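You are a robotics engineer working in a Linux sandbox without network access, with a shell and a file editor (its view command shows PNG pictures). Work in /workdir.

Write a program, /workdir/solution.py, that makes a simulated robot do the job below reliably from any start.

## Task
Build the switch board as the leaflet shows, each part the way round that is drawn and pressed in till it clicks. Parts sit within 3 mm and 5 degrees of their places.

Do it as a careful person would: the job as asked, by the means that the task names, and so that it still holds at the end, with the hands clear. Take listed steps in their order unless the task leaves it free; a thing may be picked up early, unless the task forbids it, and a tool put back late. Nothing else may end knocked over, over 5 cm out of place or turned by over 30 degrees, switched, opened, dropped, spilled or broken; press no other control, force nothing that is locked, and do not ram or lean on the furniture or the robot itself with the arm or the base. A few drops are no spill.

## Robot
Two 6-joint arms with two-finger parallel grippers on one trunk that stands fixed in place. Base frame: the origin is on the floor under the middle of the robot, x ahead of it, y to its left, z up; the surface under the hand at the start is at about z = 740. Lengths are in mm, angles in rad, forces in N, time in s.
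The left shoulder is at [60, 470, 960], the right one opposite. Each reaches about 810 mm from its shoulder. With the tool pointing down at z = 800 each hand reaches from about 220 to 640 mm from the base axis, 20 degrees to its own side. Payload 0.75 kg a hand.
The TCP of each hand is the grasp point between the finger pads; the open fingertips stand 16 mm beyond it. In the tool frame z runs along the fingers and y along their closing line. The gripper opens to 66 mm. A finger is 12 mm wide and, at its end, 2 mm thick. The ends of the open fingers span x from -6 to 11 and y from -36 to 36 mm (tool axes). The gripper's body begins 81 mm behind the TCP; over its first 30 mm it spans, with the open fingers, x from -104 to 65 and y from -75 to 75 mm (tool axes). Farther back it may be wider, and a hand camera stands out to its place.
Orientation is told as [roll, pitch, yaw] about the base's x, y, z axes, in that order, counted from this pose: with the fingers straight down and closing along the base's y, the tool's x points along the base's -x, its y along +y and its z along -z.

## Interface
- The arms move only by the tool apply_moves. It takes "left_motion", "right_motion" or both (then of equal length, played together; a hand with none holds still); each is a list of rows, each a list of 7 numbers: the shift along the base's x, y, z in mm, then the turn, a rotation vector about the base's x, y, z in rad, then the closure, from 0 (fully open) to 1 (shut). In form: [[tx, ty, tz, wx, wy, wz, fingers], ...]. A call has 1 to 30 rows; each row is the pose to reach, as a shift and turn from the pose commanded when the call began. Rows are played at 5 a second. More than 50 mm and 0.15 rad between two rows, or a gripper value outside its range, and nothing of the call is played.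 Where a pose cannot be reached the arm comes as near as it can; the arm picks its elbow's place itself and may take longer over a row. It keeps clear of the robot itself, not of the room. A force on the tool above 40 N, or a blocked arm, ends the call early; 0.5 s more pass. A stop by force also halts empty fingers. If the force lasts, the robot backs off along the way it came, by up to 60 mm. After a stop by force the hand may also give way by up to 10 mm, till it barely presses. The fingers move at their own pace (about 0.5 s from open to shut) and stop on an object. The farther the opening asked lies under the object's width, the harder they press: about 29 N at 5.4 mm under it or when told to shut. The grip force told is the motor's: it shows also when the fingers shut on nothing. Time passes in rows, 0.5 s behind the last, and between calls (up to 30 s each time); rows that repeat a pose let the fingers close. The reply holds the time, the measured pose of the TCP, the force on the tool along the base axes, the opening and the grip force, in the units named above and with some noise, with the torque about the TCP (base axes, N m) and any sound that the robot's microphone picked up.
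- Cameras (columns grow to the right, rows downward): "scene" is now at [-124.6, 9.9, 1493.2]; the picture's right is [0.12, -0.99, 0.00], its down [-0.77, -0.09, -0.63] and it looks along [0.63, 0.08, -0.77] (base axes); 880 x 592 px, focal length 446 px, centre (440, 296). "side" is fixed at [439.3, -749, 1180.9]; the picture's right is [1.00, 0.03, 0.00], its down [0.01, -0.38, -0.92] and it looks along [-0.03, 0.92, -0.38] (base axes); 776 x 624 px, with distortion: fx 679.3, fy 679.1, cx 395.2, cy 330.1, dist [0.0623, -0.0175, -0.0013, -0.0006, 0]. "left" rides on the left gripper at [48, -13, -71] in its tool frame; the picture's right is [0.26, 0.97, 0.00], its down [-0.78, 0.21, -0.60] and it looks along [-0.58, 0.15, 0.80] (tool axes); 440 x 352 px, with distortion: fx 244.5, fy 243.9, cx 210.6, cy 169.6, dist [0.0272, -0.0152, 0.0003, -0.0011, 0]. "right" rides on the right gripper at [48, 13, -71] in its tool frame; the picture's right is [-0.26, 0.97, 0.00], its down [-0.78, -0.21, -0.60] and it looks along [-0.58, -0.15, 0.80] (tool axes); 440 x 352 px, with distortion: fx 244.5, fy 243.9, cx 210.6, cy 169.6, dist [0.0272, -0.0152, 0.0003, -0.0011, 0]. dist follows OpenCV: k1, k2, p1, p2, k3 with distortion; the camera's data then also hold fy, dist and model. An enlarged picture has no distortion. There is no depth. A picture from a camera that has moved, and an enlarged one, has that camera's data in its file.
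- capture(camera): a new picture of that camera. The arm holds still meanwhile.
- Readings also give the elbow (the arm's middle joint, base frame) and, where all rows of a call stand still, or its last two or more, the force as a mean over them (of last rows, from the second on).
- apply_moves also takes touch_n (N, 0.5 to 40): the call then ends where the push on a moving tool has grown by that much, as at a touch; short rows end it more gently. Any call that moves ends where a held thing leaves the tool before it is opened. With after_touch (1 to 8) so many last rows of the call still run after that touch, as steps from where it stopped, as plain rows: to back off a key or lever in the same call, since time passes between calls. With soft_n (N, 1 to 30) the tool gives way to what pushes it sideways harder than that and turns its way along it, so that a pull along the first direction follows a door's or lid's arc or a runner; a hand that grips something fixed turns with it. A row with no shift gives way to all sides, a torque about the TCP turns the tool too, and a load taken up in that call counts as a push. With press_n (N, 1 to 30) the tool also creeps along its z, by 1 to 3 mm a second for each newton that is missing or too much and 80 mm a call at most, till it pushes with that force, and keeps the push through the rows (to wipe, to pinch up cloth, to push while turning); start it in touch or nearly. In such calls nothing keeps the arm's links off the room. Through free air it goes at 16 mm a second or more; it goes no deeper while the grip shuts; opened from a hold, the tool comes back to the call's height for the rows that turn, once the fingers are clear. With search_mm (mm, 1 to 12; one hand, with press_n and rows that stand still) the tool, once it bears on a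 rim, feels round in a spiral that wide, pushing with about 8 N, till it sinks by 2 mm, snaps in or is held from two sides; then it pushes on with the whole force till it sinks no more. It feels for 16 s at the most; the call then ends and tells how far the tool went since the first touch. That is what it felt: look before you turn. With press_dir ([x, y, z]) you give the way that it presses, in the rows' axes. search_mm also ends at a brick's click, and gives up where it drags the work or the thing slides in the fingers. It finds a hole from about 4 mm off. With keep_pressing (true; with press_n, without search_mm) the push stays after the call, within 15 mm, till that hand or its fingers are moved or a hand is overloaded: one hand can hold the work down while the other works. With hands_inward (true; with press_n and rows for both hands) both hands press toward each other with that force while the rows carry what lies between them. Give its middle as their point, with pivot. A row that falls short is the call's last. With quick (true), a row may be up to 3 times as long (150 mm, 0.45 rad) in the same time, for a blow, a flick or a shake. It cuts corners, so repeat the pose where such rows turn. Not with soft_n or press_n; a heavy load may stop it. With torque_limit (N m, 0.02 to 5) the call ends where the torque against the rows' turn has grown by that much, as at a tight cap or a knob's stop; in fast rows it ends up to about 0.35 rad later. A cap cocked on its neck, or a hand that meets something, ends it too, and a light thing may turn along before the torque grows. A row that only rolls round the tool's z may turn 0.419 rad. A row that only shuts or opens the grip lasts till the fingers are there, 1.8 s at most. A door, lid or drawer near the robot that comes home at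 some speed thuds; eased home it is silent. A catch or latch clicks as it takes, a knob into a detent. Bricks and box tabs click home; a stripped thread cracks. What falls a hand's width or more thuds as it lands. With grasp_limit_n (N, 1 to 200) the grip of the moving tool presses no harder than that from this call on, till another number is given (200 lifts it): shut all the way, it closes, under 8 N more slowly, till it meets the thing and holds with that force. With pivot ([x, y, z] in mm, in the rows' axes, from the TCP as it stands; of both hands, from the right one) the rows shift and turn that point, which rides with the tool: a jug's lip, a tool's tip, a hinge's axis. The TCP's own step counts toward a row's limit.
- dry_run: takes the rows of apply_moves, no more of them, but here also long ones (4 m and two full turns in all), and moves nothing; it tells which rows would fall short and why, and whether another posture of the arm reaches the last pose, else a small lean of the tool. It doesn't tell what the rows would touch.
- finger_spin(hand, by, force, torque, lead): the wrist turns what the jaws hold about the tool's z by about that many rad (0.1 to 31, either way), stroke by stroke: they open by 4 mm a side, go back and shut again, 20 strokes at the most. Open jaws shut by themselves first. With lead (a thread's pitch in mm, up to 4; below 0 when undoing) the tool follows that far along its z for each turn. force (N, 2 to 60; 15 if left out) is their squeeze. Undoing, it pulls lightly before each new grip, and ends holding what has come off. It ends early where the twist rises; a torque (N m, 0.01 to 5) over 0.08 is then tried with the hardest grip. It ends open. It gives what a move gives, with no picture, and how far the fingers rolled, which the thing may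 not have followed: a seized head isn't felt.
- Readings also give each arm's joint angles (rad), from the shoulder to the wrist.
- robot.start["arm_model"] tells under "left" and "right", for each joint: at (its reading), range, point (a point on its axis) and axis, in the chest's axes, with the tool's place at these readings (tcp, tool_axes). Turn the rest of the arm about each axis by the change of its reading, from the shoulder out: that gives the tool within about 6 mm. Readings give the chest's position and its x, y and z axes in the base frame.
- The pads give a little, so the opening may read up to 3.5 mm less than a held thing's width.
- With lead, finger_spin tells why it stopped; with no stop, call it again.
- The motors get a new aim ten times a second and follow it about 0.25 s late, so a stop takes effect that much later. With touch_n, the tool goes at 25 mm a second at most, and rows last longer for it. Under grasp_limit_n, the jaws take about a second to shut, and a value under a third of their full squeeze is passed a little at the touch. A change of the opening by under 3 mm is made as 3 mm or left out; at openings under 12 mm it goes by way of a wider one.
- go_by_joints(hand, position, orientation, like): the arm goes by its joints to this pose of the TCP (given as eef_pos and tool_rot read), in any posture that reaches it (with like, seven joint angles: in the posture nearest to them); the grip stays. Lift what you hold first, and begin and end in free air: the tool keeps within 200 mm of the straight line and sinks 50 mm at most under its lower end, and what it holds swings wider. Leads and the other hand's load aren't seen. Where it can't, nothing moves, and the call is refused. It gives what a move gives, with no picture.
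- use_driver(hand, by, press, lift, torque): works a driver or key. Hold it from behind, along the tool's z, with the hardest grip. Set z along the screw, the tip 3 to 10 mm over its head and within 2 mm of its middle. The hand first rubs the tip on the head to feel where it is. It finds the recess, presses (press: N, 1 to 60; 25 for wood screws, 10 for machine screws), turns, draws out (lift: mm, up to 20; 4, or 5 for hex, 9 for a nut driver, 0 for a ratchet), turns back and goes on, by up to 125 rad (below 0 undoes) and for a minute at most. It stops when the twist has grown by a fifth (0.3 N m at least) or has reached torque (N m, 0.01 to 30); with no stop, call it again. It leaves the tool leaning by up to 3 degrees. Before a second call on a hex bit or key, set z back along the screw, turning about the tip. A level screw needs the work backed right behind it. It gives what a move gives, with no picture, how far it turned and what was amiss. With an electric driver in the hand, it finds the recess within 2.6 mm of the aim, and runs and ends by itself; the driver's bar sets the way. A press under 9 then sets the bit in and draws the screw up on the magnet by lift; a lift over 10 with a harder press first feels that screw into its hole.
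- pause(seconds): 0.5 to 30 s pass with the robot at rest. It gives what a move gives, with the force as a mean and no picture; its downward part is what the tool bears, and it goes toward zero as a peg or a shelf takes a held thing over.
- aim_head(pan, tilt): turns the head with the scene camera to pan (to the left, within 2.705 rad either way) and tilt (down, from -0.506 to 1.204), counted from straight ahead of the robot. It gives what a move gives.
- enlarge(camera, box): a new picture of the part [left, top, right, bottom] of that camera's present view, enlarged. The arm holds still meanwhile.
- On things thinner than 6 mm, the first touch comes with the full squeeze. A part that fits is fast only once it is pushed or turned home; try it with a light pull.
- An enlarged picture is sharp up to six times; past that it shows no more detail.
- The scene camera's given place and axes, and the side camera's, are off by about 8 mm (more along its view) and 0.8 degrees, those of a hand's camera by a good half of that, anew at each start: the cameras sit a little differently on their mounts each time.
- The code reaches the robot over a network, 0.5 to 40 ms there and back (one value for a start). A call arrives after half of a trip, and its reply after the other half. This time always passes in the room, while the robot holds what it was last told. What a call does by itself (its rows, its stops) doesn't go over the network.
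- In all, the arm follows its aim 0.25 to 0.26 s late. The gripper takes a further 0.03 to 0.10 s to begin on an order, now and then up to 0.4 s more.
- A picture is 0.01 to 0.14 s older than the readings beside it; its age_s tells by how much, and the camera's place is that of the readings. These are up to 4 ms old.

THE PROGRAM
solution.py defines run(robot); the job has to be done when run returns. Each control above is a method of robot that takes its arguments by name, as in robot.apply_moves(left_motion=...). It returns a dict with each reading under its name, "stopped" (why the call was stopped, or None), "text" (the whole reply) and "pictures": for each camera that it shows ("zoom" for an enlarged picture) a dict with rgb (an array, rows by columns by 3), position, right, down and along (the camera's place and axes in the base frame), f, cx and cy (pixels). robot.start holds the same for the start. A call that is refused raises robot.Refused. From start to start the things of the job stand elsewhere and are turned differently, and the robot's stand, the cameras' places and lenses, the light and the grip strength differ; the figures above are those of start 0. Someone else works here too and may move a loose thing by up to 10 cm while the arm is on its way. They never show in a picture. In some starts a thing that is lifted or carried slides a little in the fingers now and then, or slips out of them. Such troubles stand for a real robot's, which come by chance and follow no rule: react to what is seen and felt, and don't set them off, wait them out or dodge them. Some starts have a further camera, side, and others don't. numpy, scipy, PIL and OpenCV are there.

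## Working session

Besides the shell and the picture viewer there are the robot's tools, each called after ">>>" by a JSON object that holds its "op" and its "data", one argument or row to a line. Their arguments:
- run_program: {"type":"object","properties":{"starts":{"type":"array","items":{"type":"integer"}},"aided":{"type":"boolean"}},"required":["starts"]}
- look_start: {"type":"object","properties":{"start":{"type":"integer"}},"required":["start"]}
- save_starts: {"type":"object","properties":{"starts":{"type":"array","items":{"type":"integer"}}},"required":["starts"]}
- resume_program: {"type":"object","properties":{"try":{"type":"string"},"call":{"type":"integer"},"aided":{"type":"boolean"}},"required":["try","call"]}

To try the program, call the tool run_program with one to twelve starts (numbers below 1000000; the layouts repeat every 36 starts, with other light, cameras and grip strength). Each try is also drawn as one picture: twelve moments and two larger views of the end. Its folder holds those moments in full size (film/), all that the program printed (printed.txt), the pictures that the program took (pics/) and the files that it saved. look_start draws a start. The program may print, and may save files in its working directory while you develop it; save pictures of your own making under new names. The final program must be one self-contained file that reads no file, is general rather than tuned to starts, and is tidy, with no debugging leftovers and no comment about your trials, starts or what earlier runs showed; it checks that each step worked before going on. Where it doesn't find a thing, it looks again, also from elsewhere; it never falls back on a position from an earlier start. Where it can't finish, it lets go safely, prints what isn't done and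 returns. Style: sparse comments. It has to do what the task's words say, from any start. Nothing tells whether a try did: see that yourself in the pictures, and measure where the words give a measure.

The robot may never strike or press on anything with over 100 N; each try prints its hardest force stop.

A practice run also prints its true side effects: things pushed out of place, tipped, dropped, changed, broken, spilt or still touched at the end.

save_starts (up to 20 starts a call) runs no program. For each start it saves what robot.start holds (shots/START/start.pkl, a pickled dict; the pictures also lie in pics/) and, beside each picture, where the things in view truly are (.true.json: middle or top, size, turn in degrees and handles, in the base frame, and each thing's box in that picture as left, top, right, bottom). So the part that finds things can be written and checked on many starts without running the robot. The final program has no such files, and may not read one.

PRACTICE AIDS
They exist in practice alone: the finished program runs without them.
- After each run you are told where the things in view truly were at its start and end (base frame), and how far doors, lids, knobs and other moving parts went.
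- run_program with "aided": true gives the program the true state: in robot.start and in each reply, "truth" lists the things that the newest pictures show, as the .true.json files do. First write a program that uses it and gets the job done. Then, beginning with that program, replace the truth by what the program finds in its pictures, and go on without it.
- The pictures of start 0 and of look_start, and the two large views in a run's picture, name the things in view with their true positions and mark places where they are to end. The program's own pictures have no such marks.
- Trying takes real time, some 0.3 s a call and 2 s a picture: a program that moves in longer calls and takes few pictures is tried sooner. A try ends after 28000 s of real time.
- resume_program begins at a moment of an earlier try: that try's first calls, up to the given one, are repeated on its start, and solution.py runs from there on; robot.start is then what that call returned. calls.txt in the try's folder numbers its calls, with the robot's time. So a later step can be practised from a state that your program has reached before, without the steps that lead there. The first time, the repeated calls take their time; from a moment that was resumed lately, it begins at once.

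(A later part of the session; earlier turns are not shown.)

```bash
cd /workdir && cat src/survey.py src/world.py
```

```text
from arm import *


# ---------------------------------------------------------------- the bench seen from the head

FAR_LEFT, EXTENT = np.array([900.0, 840.0]), np.array([720.0, 1680.0])
FINE, COARSE = 0.6, 4
GLOSSY = [PAINTS.index(paint) for paint in ('red', 'brass', 'grey', 'steel')]


def grow(image, radius):
    disc_kernel = cv2.getStructuringElement(cv2.MORPH_ELLIPSE, (2 * radius + 1,) * 2)
    return cv2.dilate(np.uint8(image) if image.dtype == bool else image, disc_kernel)


def tone(rgb):
    """Log brightness and two colour axes."""
    level = rgb.mean(-1) + 25
    return np.stack([np.log(level), (rgb[..., 0] - rgb[..., 2]) / level / 1.41,
                     (2 * rgb[..., 1] - rgb[..., 0] - rgb[..., 2]) / level / 2.45], -1)


def likeness(seen, expected, shade=0.3, tint=0.045):
    spread = tint + 0.3 * np.maximum(norm(expected[..., 1:]) - 0.12, 0)
    miss = seen - expected
    return np.exp(-0.5 * ((miss[..., 0] / shade) ** 2 + (norm(miss[..., 1:]) / spread) ** 2) ** 2 / 4)


def stitch(tiles):
    """Joins pictures from one place into that of a camera that looks straight down."""
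    eye = tiles[0].T[:3, 3]
    size = (EXTENT[::-1] / FINE).round().astype(int)
    cy, cx = (FAR_LEFT - eye[:2]) / FINE
    picture = dict(f=(eye[2] - BENCH_Z) / FINE, cx=cx, cy=cy, right=-Y, down=-X, along=-Z, position=eye)
    total = np.zeros((size[1], size[0], 4), np.float32)
    for tile in tiles:
        corners = np.array([(0, 0), (1, 0), (1, 1), (0, 1)]) * tile.size
        rays = tile.rays(corners)
        there = np.array([cx, cy]) - 0.5 + picture['f'] * rays[:, 1::-1] / rays[:, 2:]
        weight = np.outer(*(np.clip(np.minimum(np.arange(n), np.arange(n)[::-1]), 0, 30) for n in tile.size[::-1]))
        layers = np.dstack([tile.rgb, np.ones_like(weight)]).astype(np.float32) * weight[..., None].astype(np.float32)
        total += cv2.warpPerspective(layers, cv2.getPerspectiveTransform(np.float32(corners), np.float32(there)), size)
    return dict(picture, rgb=total[..., :3] / np.maximum(total[..., 3:], 1e-3))


class Overview(View):
    """The whole bench in one picture."""

    def __init__(self, tiles, correction):
        super().__init__(stitch(tiles), blur=0.3)
        self.T = correction @ self.told
        small = cv2.resize(self.rgb, None, fx=1 / COARSE, fy=1 / COARSE, interpolation=cv2.INTER_AREA)
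        seen = tone(small)
        middle = small[len(small) // 3:, small.shape[1] // 3:-small.shape[1] // 3].reshape(-1, 3)
        middle = middle[middle.any(1)]
        green = tone(middle)[:, 2]
        usual = local = np.median(middle[green > np.percentile(green, 70)], axis=0)
        for shade in (0.5, 0.3, 0.3, 0.25):
            weight = likeness(seen, tone(np.minimum(local, 255)), shade) ** 2
            level, weight = (cv2.GaussianBlur(x, (0, 0), 20) + 0.002 for x in (small[..., 0] / usual[0] * weight, weight))
            local = usual * (level / weight)[..., None]
        self.bare = likeness(seen, tone(np.minimum(local, 255)), 0.6) > 0.4
        wide = cv2.morphologyEx(np.uint8(self.bare), cv2.MORPH_OPEN, np.ones((9, 9)))
        self.bench = cv2.fillConvexPoly(wide, cv2.convexHull(cv2.findNonZero(wide)), 1) > 0
        for _ in range(3):
            weight = (self.bench * likeness(seen, tone(np.minimum(local, 255)), 0.25) ** 2)[..., None]
            blurred = cv2.GaussianBlur(np.dstack([small * weight, weight]), (0, 0), 16)
            local = (blurred[..., :3] + 0.002 * usual) / (blurred[..., 3:] + 0.002)
        self.bare = self.bench & (likeness(seen, tone(local), 0.6) > 0.4)
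        self.light = local / COLOURS[0]
        self.like = np.array([self.resembles(seen, k, COLOURS[k] * self.light, (0.65, 1)) for k in range(len(PAINTS))])
        self.small = small

    @staticmethod
    def resembles(seen, paint, lit, shades=(1,)):
        """Likeness to a paint, which may be in shade or in glare."""
        glare = np.where(np.isin(paint, GLOSSY), 0.8, 0.15)[..., None]
        variants = [lit * shade for shade in shades] + [lit + share * glare * (245 - lit) for share in (0.5, 1)]
        trust = [1] * len(shades) + [0.8, 0.6]
        return np.max([w * likeness(seen, tone(np.float32(np.minimum(v, 250))), tint=0.06) for w, v in zip(trust, variants)], 0)

    def ground(self, pixels, z):
        rays = self.rays(np.atleast_2d(pixels))
        return self.T[:3, 3] + rays * ((z - self.T[2, 3]) / rays[:, 2:])

    def covered(self, things, margin):
        """The coarse pixels that these things cover."""
        cover = np.zeros(self.bare.shape, np.uint8)
        for shape, T in things:
            for solid in shape.solids:
                outline = cv2.convexHull(np.int32(16 * ((self.project(apply(T, solid)) + 0.5) / COARSE - 0.5)))
                cv2.fillConvexPoly(cover, outline, 1, shift=4)
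        return grow(cover, margin) > 0

    def unexplained(self, things):
        """The coarse pixels that do not show these things."""
        v, u = np.nonzero(self.covered(things, 1))
        paint = cast(things, self.T[:3, 3], self.rays((np.c_[u, v] + 0.5) * COARSE - 0.5))[1]
        explained = np.float32(self.covered([(s, T) for s, T in things if s.radius < 60 and T[2, 3] < BATTEN_Z], 1))
        explained[v, u] += (paint == 0) | (self.like[paint, v, u] > 0.2)
        return cv2.blur(np.minimum(explained, 1), (5, 5)) < 0.6

    def guesses(self, shape, stances, where, count):
        """The poses, among the stances shifted over the marked pixels, whose colours match best."""
        step = max(1, int(shape.radius / 40))
        spots = np.argwhere(where[::step, ::step])[:, ::-1] * step
        cells = (spots // (40 + 40 * step)) @ (1, 100)
        line = np.arange(-1.3 * shape.radius, 1.3 * shape.radius, max(2.4, shape.radius / 14)) / (FINE * COARSE)
        offsets = np.stack(np.meshgrid(line, line), -1).reshape(-1, 2).round().astype(int)
        best, choice = np.zeros(len(spots)), np.zeros(len(spots), int)

        def standing(stance, spot):
            middle = apply(stance, shape.middle)
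            return pose(self.ground((spot + 0.5) * COARSE - 0.5, middle[2])[0] - middle) @ stance

        for cell in np.unique(cells):
            members = np.flatnonzero(cells == cell)
            centre = spots[members].mean(0)
            rays = self.rays((centre + offsets + 0.5) * COARSE - 0.5)
            index = np.clip(offsets[:, None] + spots[members], 0, self.size // COARSE - 1) @ (1, where.shape[1])
            scores = []
            for stance in stances:
                paint = cast([(shape, standing(stance, centre))], self.T[:3, 3], rays)[1]
                used = grow((paint > 0).reshape(len(line), -1), 1).ravel() > 0
                share = np.float32(np.unique(paint[used])[:, None] == paint[used])
                area = share.sum(1)
                match = share @ self.like.take(paint[used, None] * where.size + index[used]) / area[:, None]
                scores.append(np.exp(np.average(np.log(match + 0.1), 0, area / np.sqrt(area + 30))))
            best[members], choice[members] = np.max(scores, 0), np.argmax(scores, 0)
        while count and len(best) and best.max() > 0.25:
            k, count = best.argmax(), count - 1
            yield standing(stances[choice[k]], spots[k])
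            best[norm(spots - spots[k]) * FINE * COARSE < 0.6 * shape.radius] = 0

    def colour_match(self, shape, T, others):
        """How well each paint of a thing shows where it should, from 0 to 1."""
        corners = self.project(apply(T, shape.corners))
        step = max(2, int(shape.radius / 30))
        u, v = np.meshgrid(*(np.arange(int(a), int(b), step) for a, b in zip(corners.min(0), corners.max(0))))
        pixels = np.c_[u.ravel(), v.ravel()]
        pixels = pixels[self.shows(pixels)]
        _, paint, normal, owner = cast([(shape, T)] + others, self.T[:3, 3], self.rays(pixels))
        (u, v), paint, normal = pixels[owner == 0].T, paint[owner == 0], normal[owner == 0]
        lit = shaded(paint, normal) * self.light[v // COARSE, u // COARSE]
        weight = np.bincount(paint)[paint] ** -0.7
        return weight @ self.resembles(tone(self.rgb[v, u]), paint, lit) / (weight.sum() + 1e-9)

    def examine(self, kind, T, sigma, others, start=None):
        """The part as it best fits near a pose, with the quality of that fit."""
        thing = Thing(kind, T)
        reaches, spacing = ((20, 12, 6, 3, 2), 8) if thing.large else ((8, 4, 2), 3)
        fit = Fit([self], [(thing.shape, np.eye(4))], T, sigma, others, start, reaches, spacing)
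        thing.T, thing.quality = fit.T, fit.score * self.colour_match(thing.shape, fit.T, others) * min(1, fit.count / 50)
        if kind in TELLTALES and thing.quality > 0.1:
            thing.quality *= 0.87 + 0.2 * telltale_score(self, kind, fit.T, others)
        return thing

    def identify(self, kinds, T, sigma, others):
        """Examines a rough pose of the first kind, then the look-alikes of what is found there."""
        thing = self.examine(kinds[0], T, sigma, others)
        if thing.quality < 0.4 and not thing.large:
            pivot = pose(apply(T, thing.shape.middle))
            starts = [pivot @ flat(0, 0, 0, a) @ inv(pivot) @ T for a in (-0.6, -0.3, 0.3, 0.6)]
            thing = best_of([thing] + [self.examine(kinds[0], T, sigma, others, start) for start in starts])
            thing = self.examine(kinds[0], T, sigma, others, thing.T)
        if thing.quality < 0.14:
            return [thing]
        return [self.examine(kind, T @ turn, sigma, others, thing.T @ turn) for kind in kinds for turn in look_alikes(kind)]

    def detect(self, kinds, stances, sigma, where, others, settle):
        """Finds as many parts of each kind as the list names."""
        streams = {kind: self.guesses(SHAPES[kind], stances[kind], where, 30) for kind in dict.fromkeys(kinds)}
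        sites, chosen = [], []

        def site_at(point, quality):
            return next((s for s in sites if best_of(s).quality > quality and best_of(s).distance(point) < 4), None)

        for patience, (kind, stream) in itertools.product(range(5), streams.items()):
            lacking = kinds.count(kind) - sum(t.kind == kind and t.quality > 0.3 - 0.03 * patience for t in chosen)
            family = [kind] + [k for k in streams if k != kind and any({k, kind} <= f for f in FAMILIES)]
            fresh = (T for T in stream if not site_at(apply(T, SHAPES[kind].middle), 0.42))
            for T in itertools.islice(fresh, lacking and lacking + 2):
                found = self.identify(family, settle(SHAPES[kind], T), sigma, others)
                if best_of(found).quality > 0.14:
                    site = site_at(best_of(found).middle, 0)
                    site.extend(found) if site else sites.append(found)
            options = [[best_of([t for t in site if t.kind == k] + [Thing(k, None)]) for site in sites] for k in kinds]
            pairs = linear_sum_assignment([[t.quality ** 2 for t in row] for row in options], maximize=True)
            chosen = [options[i][k] for i, k in zip(*pairs) if options[i][k].quality > 0.14]
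        return chosen


def best_of(things):
    return max(things, key=lambda thing: thing.quality)
from survey import *


# ---------------------------------------------------------------- what lies where

CELL, MAP_CORNER = 2.0, np.array([-100.0, -900.0])
MAP = MAP_CORNER + CELL * np.moveaxis(np.mgrid[:550, :900], 0, -1)
SIDES_UP = [pose(turn=np.pi / 2 * axis) for axis in (0 * X, X, -X, Y, -Y, 2 * X)]


def cell_of(points):
    index = ((points[..., :2] - np.float32(MAP_CORNER)) / CELL + 0.5).astype(np.int32)
    return np.clip(index[..., 0], 0, len(MAP) - 1) * MAP.shape[1] + np.clip(index[..., 1], 0, MAP.shape[1] - 1)


def stances(shape, sides_up, count, span=2 * np.pi, floor=BENCH_Z):
    """Poses in which a shape stands on the floor, with its middle over the origin."""
    standing = [pose(np.r_[-apply(side, shape.middle)[:2], floor - apply(side, shape.corners)[:, 2].min()]) @ side
                for side in sides_up]
    if 0 <= shape.low[2] < 1:
        standing[0][2, 3] = floor
    return [flat(0, 0, 0, k * span / count) @ T for T in standing for k in range(count)]


def heights(solids):
    """Map of the tops of convex solids."""
    layer = np.full(MAP.shape[:2], BENCH_Z, np.float32)
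    for points in sorted(solids, key=lambda p: p[:, 2].max()):
        outline = cv2.convexHull(np.int32(16 * (points[:, 1::-1] - MAP_CORNER[::-1]) / CELL))
        cv2.fillConvexPoly(layer, outline, float(points[:, 2].max()), shift=4)
    return layer


def room_in(free):
    return CELL * cv2.distanceTransform(np.uint8(free), cv2.DIST_L2, 5)


class Terrain:
    """The heights of everything on the bench but one thing."""

    def __init__(self, world, but=None):
        solids = [apply(T, solid) for shape, T in solids_of(world.things, [but]) for solid in shape.solids]
        self.bench, self.known = world.bench, heights(solids)
        self.height = np.maximum(world.clutter, self.known)
        self.widened = {margin: grow(self.height, int(margin / CELL)) for margin in (0, 4, 12)}

    def clearance(self, points, margin):
        """Least height of each set of points over whatever lies within the margin of them."""
        return (points[..., 2] - self.widened[margin].take(cell_of(points))).min(-1)

    def free_places(self, thing, sides_up):
        """Poses in which a thing could be set down for a new grip."""
        floor = BATTEN_Z if thing.large else BENCH_Z
        room = room_in(self.bench & (self.known == BENCH_Z) & (self.height <= floor))
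        size = thing.shape.high - thing.shape.low
        merit = np.minimum(room, thing.shape.radius + 35) - 0.05 * norm(MAP - (350, 0))
        merit[(room < size[:2].min() / 2 + 5) | (MAP[..., 0] > (680 if thing.large else 560))] = -np.inf
        x, y = np.meshgrid(*np.linspace(thing.shape.low, thing.shape.high, 15).T[:2])
        footprint = np.r_[np.c_[x.ravel(), y.ravel(), 0 * x.ravel()], thing.shape.corners]
        places = []
        for _ in range(20):
            if merit.max() > -np.inf:
                spot = MAP.reshape(-1, 2)[merit.argmax()]
                merit[norm(MAP - spot) < (30 if thing.large else 60)] = -np.inf
                places += [flat(*spot, 0) @ T for T in stances(thing.shape, sides_up, 16, floor=floor)]
        return [T for T in places if room.take(cell_of(apply(T, footprint))).min() > (4 if thing.large else 10)]


class World:
    """The box, the parts and the clutter, in axes that are levelled on the box."""

    def __init__(self):
        self.things, self.fitted = [], []
        self.correction, self.scenery, self.mirages = np.eye(4), 0, []

    @property
    def loose(self):
        return [thing for thing in self.things if thing not in self.fitted]

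    def missing(self):
        kinds = ['box'] + [step.kind for step in STEPS]
        for thing in self.things:
            kinds.remove(thing.kind)
        return sorted(kinds, key=lambda kind: -SHAPES[kind].radius)

    def forget(self, thing):
        """Drops a thing that a closer look did not show."""
        self.things.remove(thing)
        self.mirages.append(thing)

    def survey(self, tiles):
        """Brings the places of the loose parts and the clutter up to date from the head's pictures."""
        view = Overview(tiles, self.correction)
        first = not self.things
        if first:
            self.find_box(view)
        for thing in self.loose:
            seen = view.examine(thing.kind, thing.T, (3, 3, 1, 0.02, 0.02, 0.1), solids_of(self.things, [thing]))
            if seen.quality > max(0.18, 0.7 * thing.quality):
                thing.T = seen.T
            else:
                self.things.remove(thing)
        if not first:
            self.find_in_board(view)
        changed = cv2.blur(np.float32(norm(view.small - self.scenery) > 25), (5, 5)) > 0.4
        self.find_parts(view, SIDES_UP[:1] if first else SIDES_UP, changed)
        self.map_clutter(view)
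        if not self.missing():
            self.scenery = view.small * ~view.covered(solids_of(self.things), 2)[..., None]
        return view

    def find_large(self, view, kind, floor, sigma):
        others = solids_of(self.things)
        where = cv2.blur(np.float32(view.bench & ~view.bare), (40, 40)) > 0.4
        turns = stances(SHAPES[kind], SIDES_UP[:1], 24, (2 if kind == 'box' else 1) * np.pi, floor)
        found = [Thing(kind, None)]
        for T in view.guesses(SHAPES[kind], turns, where, 4):
            for start in (T, self.resting(view, SHAPES[kind], T))[:2 if others else 1]:
                if best_of(found).quality < 0.45:
                    found += view.identify([kind], view.examine(kind, start, sigma, others).T, sigma, others)
        return [thing for thing in [best_of(found)] if thing.quality > (0.13 if kind == 'box' else 0.3)]

    def find_box(self, view):
        sigma = (10, 10, 10, 0.02, 0.02, 0.2)
        found = self.find_large(view, 'box', BENCH_Z, sigma)
        if not found:
            raise Setback('the box is not in sight')
        box = found[0]
        for _ in range(3):
            level = flat(*box.T[:2, 3], BENCH_Z, yaw_of(box.T))
            self.correction = level @ inv(box.T) @ self.correction
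            view.T = self.correction @ view.told
            box = view.examine('box', level, sigma, [])
        box.T = level
        self.things, self.fitted = [box], [box]

    def resting(self, view, shape, T):
        """Slides a pose on the bench along the line of sight onto whatever large thing is in the way."""
        eye, middle = view.T[:3, 3], apply(T, shape.middle)
        rays = unit(apply(T, shape.corners) - eye)
        depth, _, normal, owner = cast(solids_of(t for t in self.things if t.large or t in self.fitted), eye, rays)
        level = np.where((owner >= 0) & (normal[:, 2] > 0.8), eye[2] + depth * rays[:, 2], BENCH_Z)
        rise = np.percentile(level, 80 if shape.radius > 60 else 50) - BENCH_Z
        return pose(rise * (eye - middle) / (eye - middle)[2]) @ T

    def find_in_board(self, view):
        """Looks for the missing parts in and on their own places."""
        for step in STEPS:
            seat, others = self.things[0].T @ step.place, solids_of(self.things)
            taken = any(thing.kind == step.kind and norm((thing.T - seat)[:2, 3]) < 15 for thing in self.things)
            if step.kind in self.missing() and not taken:
                seen = best_of([view.examine(step.kind, raised(seat, height), (3, 3, 2, 0.05, 0.05, 0.05), others)
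                                for height in (2, step.entry / 2, step.entry)])
                if seen.quality > 0.3:
                    self.things.append(seen)

    def find_parts(self, view, sides_up, where):
        for kind in self.missing():
            if SHAPES[kind].radius > 60:
                self.things += self.find_large(view, kind, BATTEN_Z, (10, 10, 15, 0.08, 0.08, 0.2))
        kinds = [kind for kind in self.missing() if SHAPES[kind].radius < 60]
        twice = [a for a, b in itertools.combinations(self.mirages, 2) if norm(a.middle - b.middle) < 8]
        where = where & ~view.covered(solids_of(twice), 3)
        where &= (grow(view.bench, 7) > 0) & (cv2.blur(np.float32(view.bare), (5, 5)) < 0.6)
        where &= (grow(view.bare | view.covered(solids_of(self.things), 0), 25) > 0) & view.unexplained(solids_of(self.things))
        upright = len(sides_up) == 1
        turns = {kind: stances(SHAPES[kind], sides_up, 12, np.pi) for kind in kinds}
        sigma = (5, 5, 1, 0.005, 0.005, 0.2) if upright else (4, 4, 4, 0.15, 0.15, 0.15)
        settle = (lambda shape, T: T) if upright else (lambda shape, T: self.resting(view, shape, T))
        self.things += view.detect(kinds, turns, sigma, where, solids_of(self.things), settle)

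    def map_clutter(self, view):
        """Estimates the heights of all that is not part of the job from its width."""
        pixels = (view.project(np.dstack([MAP, np.full(MAP.shape[:2], BENCH_Z + 5)])) + 0.5) / COARSE - 0.5

        def on_map(marks):
            return cv2.remap(np.uint8(marks), np.float32(pixels), None, cv2.INTER_NEAREST)

        strange = on_map(view.bench & ~view.bare & ~view.covered(solids_of(self.things), 2))
        strange = cv2.morphologyEx(strange, cv2.MORPH_OPEN, np.ones((4, 4)))
        self.bench = room_in(on_map(view.bench)) > 15
        height = np.maximum(2.2 * grow(room_in(strange), 8), 22)
        wooden = cv2.blur(np.float32(on_map(view.like[PAINTS.index('pine')] > 0.3)), (11, 11)) > 0.1
        self.clutter = np.where(strange & self.bench, np.where(wooden & (height < 36), BATTEN_Z, BENCH_Z + height), BENCH_Z)
        for thing in self.loose:
            if thing.large:
                corners = apply(thing.T, thing.shape.corners)
                under = grow(heights([corners]), 4) > BENCH_Z
                self.clutter[under] = np.clip(corners[:, 2].min(), BENCH_Z + 1, BATTEN_Z)
        self.clutter[MAP[..., 0] < 160] = 835
        for side in SIDES:
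            self.clutter[norm(MAP - shoulder(side)[:2]) < 110] = 1000
```

```bash
cd /workdir && cat fake.py | head -120; cat src/track.py
```

```text
"""crude kinematic stand-in for code-path tests"""
from sv1 import *
from job import *
import job as J
class Fake:
    class Refused(Exception): pass
    def __init__(s,n):
        w=pickle.load(open(f'tmp/w{n}.pkl','rb')); [setattr(t,'shape',SHAPES[t.kind]) for t in w.things]; s.n=n; s.things=w.things; s.t=0; s.surveys=0; s.w=w
        s.q={k:inverse(k,hand((330,-130*SIDES[k],1000),0,0),1.22)[0] for k in SIDES}; s.aim={k:q-Arm.give(s.arm(k),q)[0] for k,q in s.q.items()}; s.open={k:66. for k in SIDES}; s.held=None
        s.start=s.reply(); s.start['pictures']={k:s.render(s.cam(k),244,(440,352),(220,176)) for k in SIDES}; s.snapped=[s.things[0]]; s.hook=None
    def arm(s,k): a=Arm.__new__(Arm); a.side=k; return a
    def cam(s,k):
        M=np.eye(4); g=-SIDES[k]; M[:3,:3]=Rotation.from_matrix(np.c_[(.26*g,.97,0),(-.78,.21*g,-.6),(-.58,.15*g,.8)]).as_matrix(); M[:3,3]=(48,-13*g,-71); return forward(k,s.q[k])@M
    def reply(s,text='',stopped=None):
        r=dict(stopped=stopped,text=text,time_s=round(s.t,1))
        for k in SIDES:
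            T=forward(k,s.q[k]); r[k+'_joint angles']=np.insert(s.q[k],2,0); r[k+'_eef_pos']=T[:3,3]; r[k+'_tool_rot']=Rotation.from_matrix((T@inv(DOWN))[:3,:3]).as_euler('xyz'); r[k+'_opening']=s.open[k]; r[k+'_contact_force']=[0,0,0]; r[k+'_grip_force']=0
        return r
    def render(s,T,f,size,c):
        p=dict(rgb=np.zeros((size[1],size[0],3),np.uint8),f=f,cx=c[0],cy=c[1],right=T[:3,0],down=T[:3,1],along=T[:3,2],position=T[:3,3]); v=View(p)
        im=np.tile(COLOURS[0].astype(np.uint8),(size[1]*2,size[0]*2,1)); zb=np.zeros(im.shape[:2],np.float32)
        for sh,P in solids_of(s.things)+[x for k in SIDES for x in fingers(forward(k,s.q[k]),s.open[k])]:
            C=inv(T)@P
            for i,sol in enumerate(sh.solids):
                pc=apply(C,sol)
                if pc[:,2].min()<3: continue
                px=(v.project(apply(P,sol))+.5)*2-.5
                for j in range(sh.first[i],np.r_[sh.first,len(sh.planes)][i+1]):
                    n=C[:3,:3]@sh.planes[j,:3]; on=np.abs(sol@sh.planes[j,:3]+sh.planes[j,3])<.01; d=n@pc[on][0]
                    if d>-1e-3: continue
                    lo=np.clip(px[on].min(0).astype(int),0,np.array(size)*2); hi=np.clip(px[on].max(0).astype(int)+2,0,np.array(size)*2)
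                    if (hi<=lo).any(): continue
                    u,w=np.meshgrid(*(np.arange(a,b,dtype=np.float32) for a,b in zip(lo,hi)),sparse=True); h=cv2.convexHull(np.float32(px[on]))[:,0]; m=True
                    for a,b in zip(h,np.roll(h,-1,0)): m=m&((b[0]-a[0])*(w-a[1])-(b[1]-a[1])*(u-a[0])>=0)
                    iz=(n[0]*((u+.5)/2-c[0])/f+n[1]*((w+.5)/2-c[1])/f+n[2])/d; Zb=zb[lo[1]:hi[1],lo[0]:hi[0]]; m=m&(iz>Zb); Zb[m]=iz[m]
                    im[lo[1]:hi[1],lo[0]:hi[0]][m]=shaded(sh.paints[[j]],(P[:3,:3]@sh.planes[j,:3])[None])[0]
        p['rgb']=cv2.resize(im,size,interpolation=cv2.INTER_AREA); return p
    def head(s): T=np.eye(4); c,n=np.cos(.9),np.sin(.9); T[:3]=np.c_[(0,-1,0),(-n,0,-c),(c,0,-n),(-125,0,1493)]; return T
    def aim_head(s,**k): return s.reply()
    def capture(s,camera): return dict(s.reply(),pictures=dict(scene=s.render(s.head(),446,(880,592),(440,296))))
    def enlarge(s,camera,box):
        T,f,size,c=(s.head(),446,(880,592),(440,296)) if camera=='scene' else (s.cam(camera),244,(440,352),(220,176)); k=size[0]/(box[2]-box[0])
        return dict(s.reply(),pictures=dict(zoom=s.render(T,f*k,size,((c[0]-box[0])*k,(c[1]-box[1])*k))))
    def apply_moves(s,left_motion=None,right_motion=None,**o):
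        k='left' if left_motion else 'right'; rows=np.array(left_motion or right_motion); O=forward(k,s.aim[k]); a=s.arm(k); a.errors=np.zeros(18); text=''; assert len(rows)<=30
        for r in rows:
            T=pose(turn=r[3:6])@O; T[:3,3]=O[:3,3]+r[:3]; s.aim[k]=a.solve_near(T,s.aim[k]); sag,sl=a.give(s.aim[k]); sag,sl=a.give(s.aim[k]+sag); q=np.clip(s.q[k],s.aim[k]+sag-sl,s.aim[k]+sag+sl); s.t+=.2
            T=forward(k,q); P=apply(T,np.vstack([finger_points(s.open[k]),HAND_POINTS])); hit=[(t,t.shape.distance(apply(inv(t.T),P)).min()) for t in s.things if not(s.held and s.held[0] is t)]; t,d=min(hit,key=lambda h:h[1])
            if TAG[0]=='press' and apply(T,TIP)[2]<apply(forward(k,s.q[k]),TIP)[2] and len(rows)<8 and (d<-.8 or s.touch):
                s.touch=s.touch or t
                if apply(T,TIP)[2]<apply(forward(k,s.q[k]),TIP)[2]-15 and s.touch not in s.snapped: s.snapped.append(s.touch); s.touch.T=raised(s.touch.T,-2); text='heard: snap'
            else:
                s.q[k]=q; s.touch=None
                if d<-1.3: print('!!! HIT',t.kind,round(d,1),TAG[0])
            if s.held and s.held[2]==k: s.held[0].T=T@s.held[1]
            want=66*(1-r[6])
            if s.held and s.held[2]==k:
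                if want>s.open[k]:
                    t=s.held[0]; s.held=None; s.open[k]=want
                    for st in STEPS:
                        S=s.things[0].T@st.place; D=inv(S)@t.T
                        if st.kind==t.kind and norm(D[:2,3])<3: t.T=S@flat(0,0,2,yaw_of(D))
            else:
                was=s.open[k]+.1; s.open[k]=want
                if want==0 and 'grasp_limit_n' in o:
                    L=TIP+np.array([(x,y,-1) for x in(-5,0,5) for y in np.arange(-was/2,was/2,.25)])
                    for t in s.things:
                        ins=t.shape.distance(apply(inv(t.T)@T,L))<0
                        if ins.any(): s.open[k]=np.ptp(L[ins,1])-1; s.held=(t,pose(-(L[ins,1].max()+L[ins,1].min())/2*Y)@inv(T)@t.T,k)
            if s.hook and s.hook(s,k): return s.reply('heard: thud','the held thing left the tool')
        s.t+=.5; return s.reply(text)
    touch=None
if __name__=='__main__':
    import os; r=Fake(int(sys.argv[1])); run,TAG=(lambda m:(m.run,m.TAG))(__import__('solution' if sys.argv[2:] else 'job')); os.chdir('tmp'); run(r); print(r.t)
from geom import *


# ---------------------------------------------------------------- shapes

PAINT = {
    'bench': (105, 135, 115), 'white': (240, 245, 233), 'black': (40, 44, 42), 'slate': (68, 72, 72),
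    'grey': (168, 178, 176), 'steel': (135, 142, 145), 'knob': (100, 108, 112), 'beige': (235, 222, 168),
    'blue': (48, 80, 160), 'green': (48, 135, 64), 'brass': (160, 135, 50), 'red': (215, 80, 78),
    'orange': (225, 150, 62), 'wood': (122, 80, 54), 'pine': (132, 98, 60), 'mark': (62, 64, 63),
}
PAINTS = list(PAINT)
COLOURS = np.array(list(PAINT.values()), float)
Solid = collections.namedtuple('Solid', 'paint corners rounding', defaults=[0.0])


def block(paint, length, width, z0, z1, x=0.0, y=0.0, rounding=0.0):
    corners = itertools.product((x - length / 2, x + length / 2), (y - width / 2, y + width / 2), (z0, z1))
    return Solid(paint, np.array(list(corners)), rounding)


def disc(paint, diameter, z0, z1, x=0.0, y=0.0, sides=12, top=None):
    a = np.arange(sides) * 2 * np.pi / sides
    outward = np.c_[np.cos(a), np.sin(a)] / (1 + np.cos(np.pi / sides))
    rings = [np.c_[(x, y) + d * outward, np.full(sides, z)] for d, z in ((diameter, z0), (top or diameter, z1))]
    return Solid(paint, np.vstack(rings))


class Shape:
    """A rigid thing made of painted convex solids."""

    def __init__(self, *solids):
        planes, paints, first, edges = [], [], [], []
        for paint, corners, rounding in solids:
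            hull = ConvexHull(corners)
            faces, face_of = np.unique(hull.equations.round(5) + 0.0, axis=0, return_inverse=True)
            first.append(len(planes))
            planes += list(faces)
            paints += [PAINTS.index(paint)] * len(faces)
            for i, k in itertools.product(range(len(face_of)), range(3)):
                sides = face_of[[i, hull.neighbors[i, k]]]
                if sides[0] < sides[1]:
                    edges.append([*corners[np.delete(hull.simplices[i], k)], *(rounding * faces[sides, :3])])
        self.planes, self.paints, self.first = np.array(planes), np.array(paints), np.array(first)
        self.edges = np.array(edges)
        self.solids = [solid.corners for solid in solids]
        self.corners = np.vstack(self.solids)
        self.low, self.high = self.corners.min(0), self.corners.max(0)
        self.middle, self.radius = (self.low + self.high) / 2, norm(self.high - self.low) / 2

    def tracing(self, *solids):
        """The same shape, to be fitted by the edges of these solids alone."""
        shape = copy.copy(self)
        shape.edges = Shape(*solids).edges
        return shape

    def edge_points(self, eye, pixel, spacing):
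        """Points along the crisp edges, their directions, and the shift to where each edge shows if it is rounded."""
        step = pixel * spacing
        counts = np.diff(np.r_[0, np.cumsum(norm(self.edges[:, 1] - self.edges[:, 0])) / step].round()).astype(int)
        which = np.repeat(np.arange(len(counts)), counts)
        share = (np.arange(len(which)) - (np.cumsum(counts) - counts)[which] + 0.5) / counts[which]
        a, b, m, n = self.edges[which].transpose(1, 0, 2)
        points = a + share[:, None] * (b - a)
        facing_m, facing_n = (((eye - points) * normal).sum(1, keepdims=True) for normal in (m, n))
        bulge = np.where(facing_m * facing_n < 0, m * abs(facing_n) + n * abs(facing_m), m + n)
        crisp = (np.minimum(facing_m, facing_n)[:, 0] < 0) | (norm(m) < 2.5 * pixel)
        return np.array([points, unit(b - a), norm(m)[:, None] * unit(bulge) - m - n])[:, crisp]

    def cast(self, origin, rays):
        """Distance to the first face that each ray meets, and that face."""
        slope = rays @ self.planes[:, :3].T + 1e-12
        t = -(self.planes[:, :3] @ origin + self.planes[:, 3]) / slope
        entering = np.where(slope < 0, t, -1e9)
        enter = np.maximum.reduceat(entering, self.first, axis=1)
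        leave = np.minimum.reduceat(np.where(slope > 0, t, 1e9), self.first, axis=1)
        depth = np.where((enter < leave) & (enter > 0), enter, 1e9).min(1)
        return depth, np.abs(entering - depth[:, None]).argmin(1)

    def distance(self, points):
        """Lower bound of the distance from the surface, negative inside."""
        d = points @ self.planes[:, :3].T + self.planes[:, 3]
        return np.maximum.reduceat(d, self.first, axis=1).min(1)


def cast(things, origin, rays):
    """Depth, paint, face normal and owner of what each ray meets among (shape, pose) pairs."""
    depth = (BENCH_Z - origin[2]) / np.minimum(rays[:, 2], -1e-3)
    depth, paint, owner = depth + 30, np.zeros(len(rays), int), np.full(len(rays), -1)
    normal = np.tile(Z, (len(rays), 1))
    for k, (shape, T) in enumerate(things):
        centre = apply(T, shape.middle) - origin
        near = np.flatnonzero(centre @ centre - np.maximum(rays @ centre, 0) ** 2 < shape.radius ** 2)
        if len(near):
            d, face = shape.cast(apply(inv(T), origin), rays[near] @ T[:3, :3])
            hit = d < depth[near]
            near, face = near[hit], face[hit]
            depth[near], paint[near], owner[near] = d[hit], shape.paints[face], k
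            normal[near] = shape.planes[face, :3] @ T[:3, :3].T
    return depth, paint, normal, owner


def shaded(paint, normal):
    return COLOURS[paint] * (0.64 + 0.36 * np.maximum(normal[:, 2:], 0))


# ---------------------------------------------------------------- fitting shapes to pictures

class View:
    """A picture without distortion, and the pose of its camera."""

    def __init__(self, picture, blur=0.7):
        self.rgb = cv2.GaussianBlur(picture['rgb'].astype(np.float32), (0, 0), blur)
        self.f = picture['f']
        self.centre = np.array([picture['cx'], picture['cy']]) - 0.5
        self.size = np.array(self.rgb.shape[1::-1])
        self.told = np.eye(4)
        axes = np.c_[picture['right'], picture['down'], picture['along']]
        self.told[:3] = np.c_[Rotation.from_matrix(axes).as_matrix(), picture['position']]
        self.T = self.told
        self.hidden = np.zeros(self.rgb.shape[:2], np.uint8)

    def project(self, points):
        p = apply(inv(self.T), points)
        return self.centre + self.f * p[..., :2] / np.maximum(p[..., 2:], 1.0)

    def rays(self, pixels):
        return unit(np.c_[(pixels - self.centre) / self.f, np.ones(len(pixels))]) @ self.T[:3, :3].T

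    def sample(self, pixels, image=None):
        grid = pixels.astype(np.float32).reshape(len(pixels), -1, 2)
        image = self.rgb if image is None else image
        out = cv2.remap(image, grid, None, cv2.INTER_LINEAR, borderMode=cv2.BORDER_REPLICATE)
        return out.reshape(pixels.shape[:-1] + image.shape[2:])

    def shows(self, pixels, border=3):
        inside = ((pixels > border) & (pixels < self.size - 1 - border)).all(-1)
        column, row = np.moveaxis(np.clip(pixels.round().astype(int), 0, self.size - 1), -1, 0)
        return inside & (self.hidden[row, column] == 0)


class Outline:
    """The edges of some things that a view should show, with the change of colour across each."""

    def __init__(self, view, things, others=(), spacing=4.0):
        self.view = view
        origin = view.T[:3, 3]
        parts = []
        for shape, T in things:
            eye = apply(inv(T), origin)
            p, d, shift = shape.edge_points(eye, norm(shape.middle - eye) / view.f, spacing)
            parts.append([apply(T, p), d @ T[:3, :3].T, apply(T, p + shift)])
        sharp, along, points = np.concatenate(parts, axis=1)
        keep = view.shows(view.project(sharp)) & (norm(np.cross(along, unit(sharp - origin))) > 0.3)
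        scene = list(things) + list(others)
        keep[keep] = cast(scene, origin, unit(sharp[keep] - origin))[0] > norm(sharp[keep] - origin) - 0.3
        sharp, along, points = sharp[keep], along[keep], points[keep]
        pixels = view.project(sharp)
        across = unit(view.project(sharp + 0.1 * along) - pixels)[:, ::-1] * (1, -1)
        (depth0, paint0, normal0, _), (depth1, paint1, normal1, _) = (
            cast(scene, origin, view.rays(pixels + side * across)) for side in (-1.5, 1.5))
        step = shaded(paint1, normal1) - shaded(paint0, normal0)
        keep = (paint0 != paint1) | (norm(normal1 - normal0) > 0.6) | (np.abs(depth1 - depth0) > 25)
        self.points, self.across, self.step = points[keep], across[keep], step[keep]
        self.pixels = view.project(self.points)

    def strength(self, slope):
        """How well colour slopes, given per edge point, agree with the expected change."""
        expected = np.einsum('nkc,nc->nk', slope, unit(self.step).astype(np.float32))
        doubt = np.clip(1.2 - norm(self.step) / 90, 0.0, 0.8)[:, None]
        return np.maximum(expected, doubt * norm(slope))

    def best_shifts(self, reach, count):
        """The shifts in the picture, up to reach pixels, at which the edges match best."""
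        stride = max(1.0, reach / 14)
        image = cv2.GaussianBlur(self.view.rgb, (0, 0), 0.6 * stride)
        line = np.arange(-np.ceil(reach / stride), np.ceil(reach / stride) + 1) * stride
        shifts = np.stack(np.meshgrid(line, line), -1).reshape(-1, 2)
        at, half = self.pixels[:, None] + shifts, stride * self.across[:, None]
        s = self.strength(self.view.sample(at + half, image) - self.view.sample(at - half, image))
        score = (s / (s + 30)).mean(0) * (1 - 0.15 * (norm(shifts) / reach) ** 2)
        grid = score.reshape(len(line), -1)
        peaks = np.flatnonzero(grid >= cv2.dilate(grid, np.ones((3, 3))))
        return shifts[peaks[np.argsort(-score[peaks])[:count]]]

    def find(self, reach):
        """Offsets and weights of the three best edges across each point."""
        line = np.arange(-np.ceil(reach) - 2, np.ceil(reach) + 3)
        at = self.pixels[:, None] + line[:, None] * self.across[:, None]
        side = self.across[:, None, ::-1] * (1, -1)
        profile = sum(self.view.sample(at + k * side) for k in (-1, 0, 1)) / 3
        s = self.strength(profile[:, 2:] - profile[:, :-2])
        before, middle, after = s[:, :-2], s[:, 1:-1], s[:, 2:]
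        peak = (middle > before) & (middle >= after) & (middle > 4)
        offset = line[2:-2] + 0.5 * (after - before) / np.maximum(2 * middle - before - after, 1e-3) * peak
        weight = peak * middle ** 2 / (middle ** 2 + (9 + 0.12 * norm(self.step)[:, None]) ** 2)
        best = np.argsort(-weight, axis=1)[:, :3]
        return np.take_along_axis(offset, best, 1), np.take_along_axis(weight, best, 1)


def placed(T, things):
    return [(shape, T @ local) for shape, local in things]


class Fit:
    """Pose of a rigid group of things that best matches the edges in the views.

    sigma says how far (mm, rad) the pose may lie from the prior, along the prior's own axes."""

    def __init__(self, views, things, prior, sigma, others=(), start=None, reaches=(6, 3, 2), spacing=4.0):
        self.T = prior if start is None else start
        self.score, self.count = 0.0, 0
        stiffness = np.diag(1 / np.square(sigma))
        self.cov = np.linalg.inv(stiffness)
        for reach in reaches:
            outlines = [Outline(view, placed(self.T, things), others, spacing) for view in views]
            found = [(o, apply(inv(self.T), o.points), *o.find(reach)) for o in outlines if len(o.points) > 5]
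            if not found:
                self.score, self.count = 0.0, 0
                return
            for width in np.geomspace(reach * 0.7, max(0.6, reach * 0.2), 5):
                J, miss, weight = (np.concatenate(x) for x in zip(*(self.terms(*f, width) for f in found)))
                H = (J.T * weight) @ J / width ** 2 + stiffness
                step = np.linalg.solve(H, (J.T * weight) @ miss / width ** 2 - stiffness @ twist(inv(prior) @ self.T))
                self.T = self.T @ pose(step[:3], step[3:])
            self.score, self.count, self.cov = weight.mean(), len(weight), np.linalg.inv(H)

    def terms(self, outline, local, offsets, weights, width):
        view = outline.view
        C = inv(view.T) @ self.T
        p = apply(C, local)
        pixels = view.centre + view.f * p[:, :2] / p[:, 2:]
        miss = offsets - ((pixels - outline.pixels) * outline.across).sum(1)[:, None]
        weights = weights * np.exp(-0.5 * (miss / width) ** 2)
        slope = np.c_[outline.across, -(outline.across * p[:, :2]).sum(1) / p[:, 2]] * view.f / p[:, 2:] @ C[:3, :3]
        mean = (miss * weights).sum(1) / (weights.sum(1) + 1e-9)
        return np.c_[slope, np.cross(local, slope)], mean, weights.max(1)


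def search(view, things, prior, sigma, reach, others=(), count=4):
    """The best fit in one view when the things may show up to reach pixels from where they are expected."""
    outline = Outline(view, placed(prior, things), others, spacing=6)
    starts = [prior]
    if len(outline.points) > 10:
        depth = np.median(apply(inv(view.T), outline.points)[:, 2])
        starts = [pose(view.T[:3, :2] @ shift * depth / view.f) @ prior for shift in outline.best_shifts(reach, count)]
    reaches = (12, 7, 4, 2) if reach > 20 else (6, 3, 2)
    return max((Fit([view], things, prior, sigma, others, start, reaches) for start in starts), key=lambda f: f.score)


def refined(view, shape, T, pivot, doubts, others):
    """Pose and score of a thing under the least doubt about the pivot's pose that no greater one clearly beats."""
    best, local = None, inv(pivot) @ T
    for sigma, reach in doubts:
        fit = search(view, [(shape, local)], pivot, sigma, reach * view.f / norm((pivot - view.T)[:3, 3]), others, 3)
        if not best or fit.score > best.score + 0.11:
            best = fit
    return best.T @ local, best.score


def mask(view, things, margin=4):
    """Leaves the part of a view that these things cover out of all fits."""
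    u, v = np.meshgrid(np.arange(0, view.size[0], 4) + 1.5, np.arange(0, view.size[1], 4) + 1.5)
    covered = cast(things, view.T[:3, 3], view.rays(np.c_[u.ravel(), v.ravel()]))[3].reshape(u.shape) >= 0
    covered = cv2.resize(covered.astype(np.uint8), None, fx=4, fy=4, interpolation=cv2.INTER_NEAREST)
    view.hidden = cv2.dilate(covered, np.ones((2 * margin + 1,) * 2))[:view.size[1], :view.size[0]]
```

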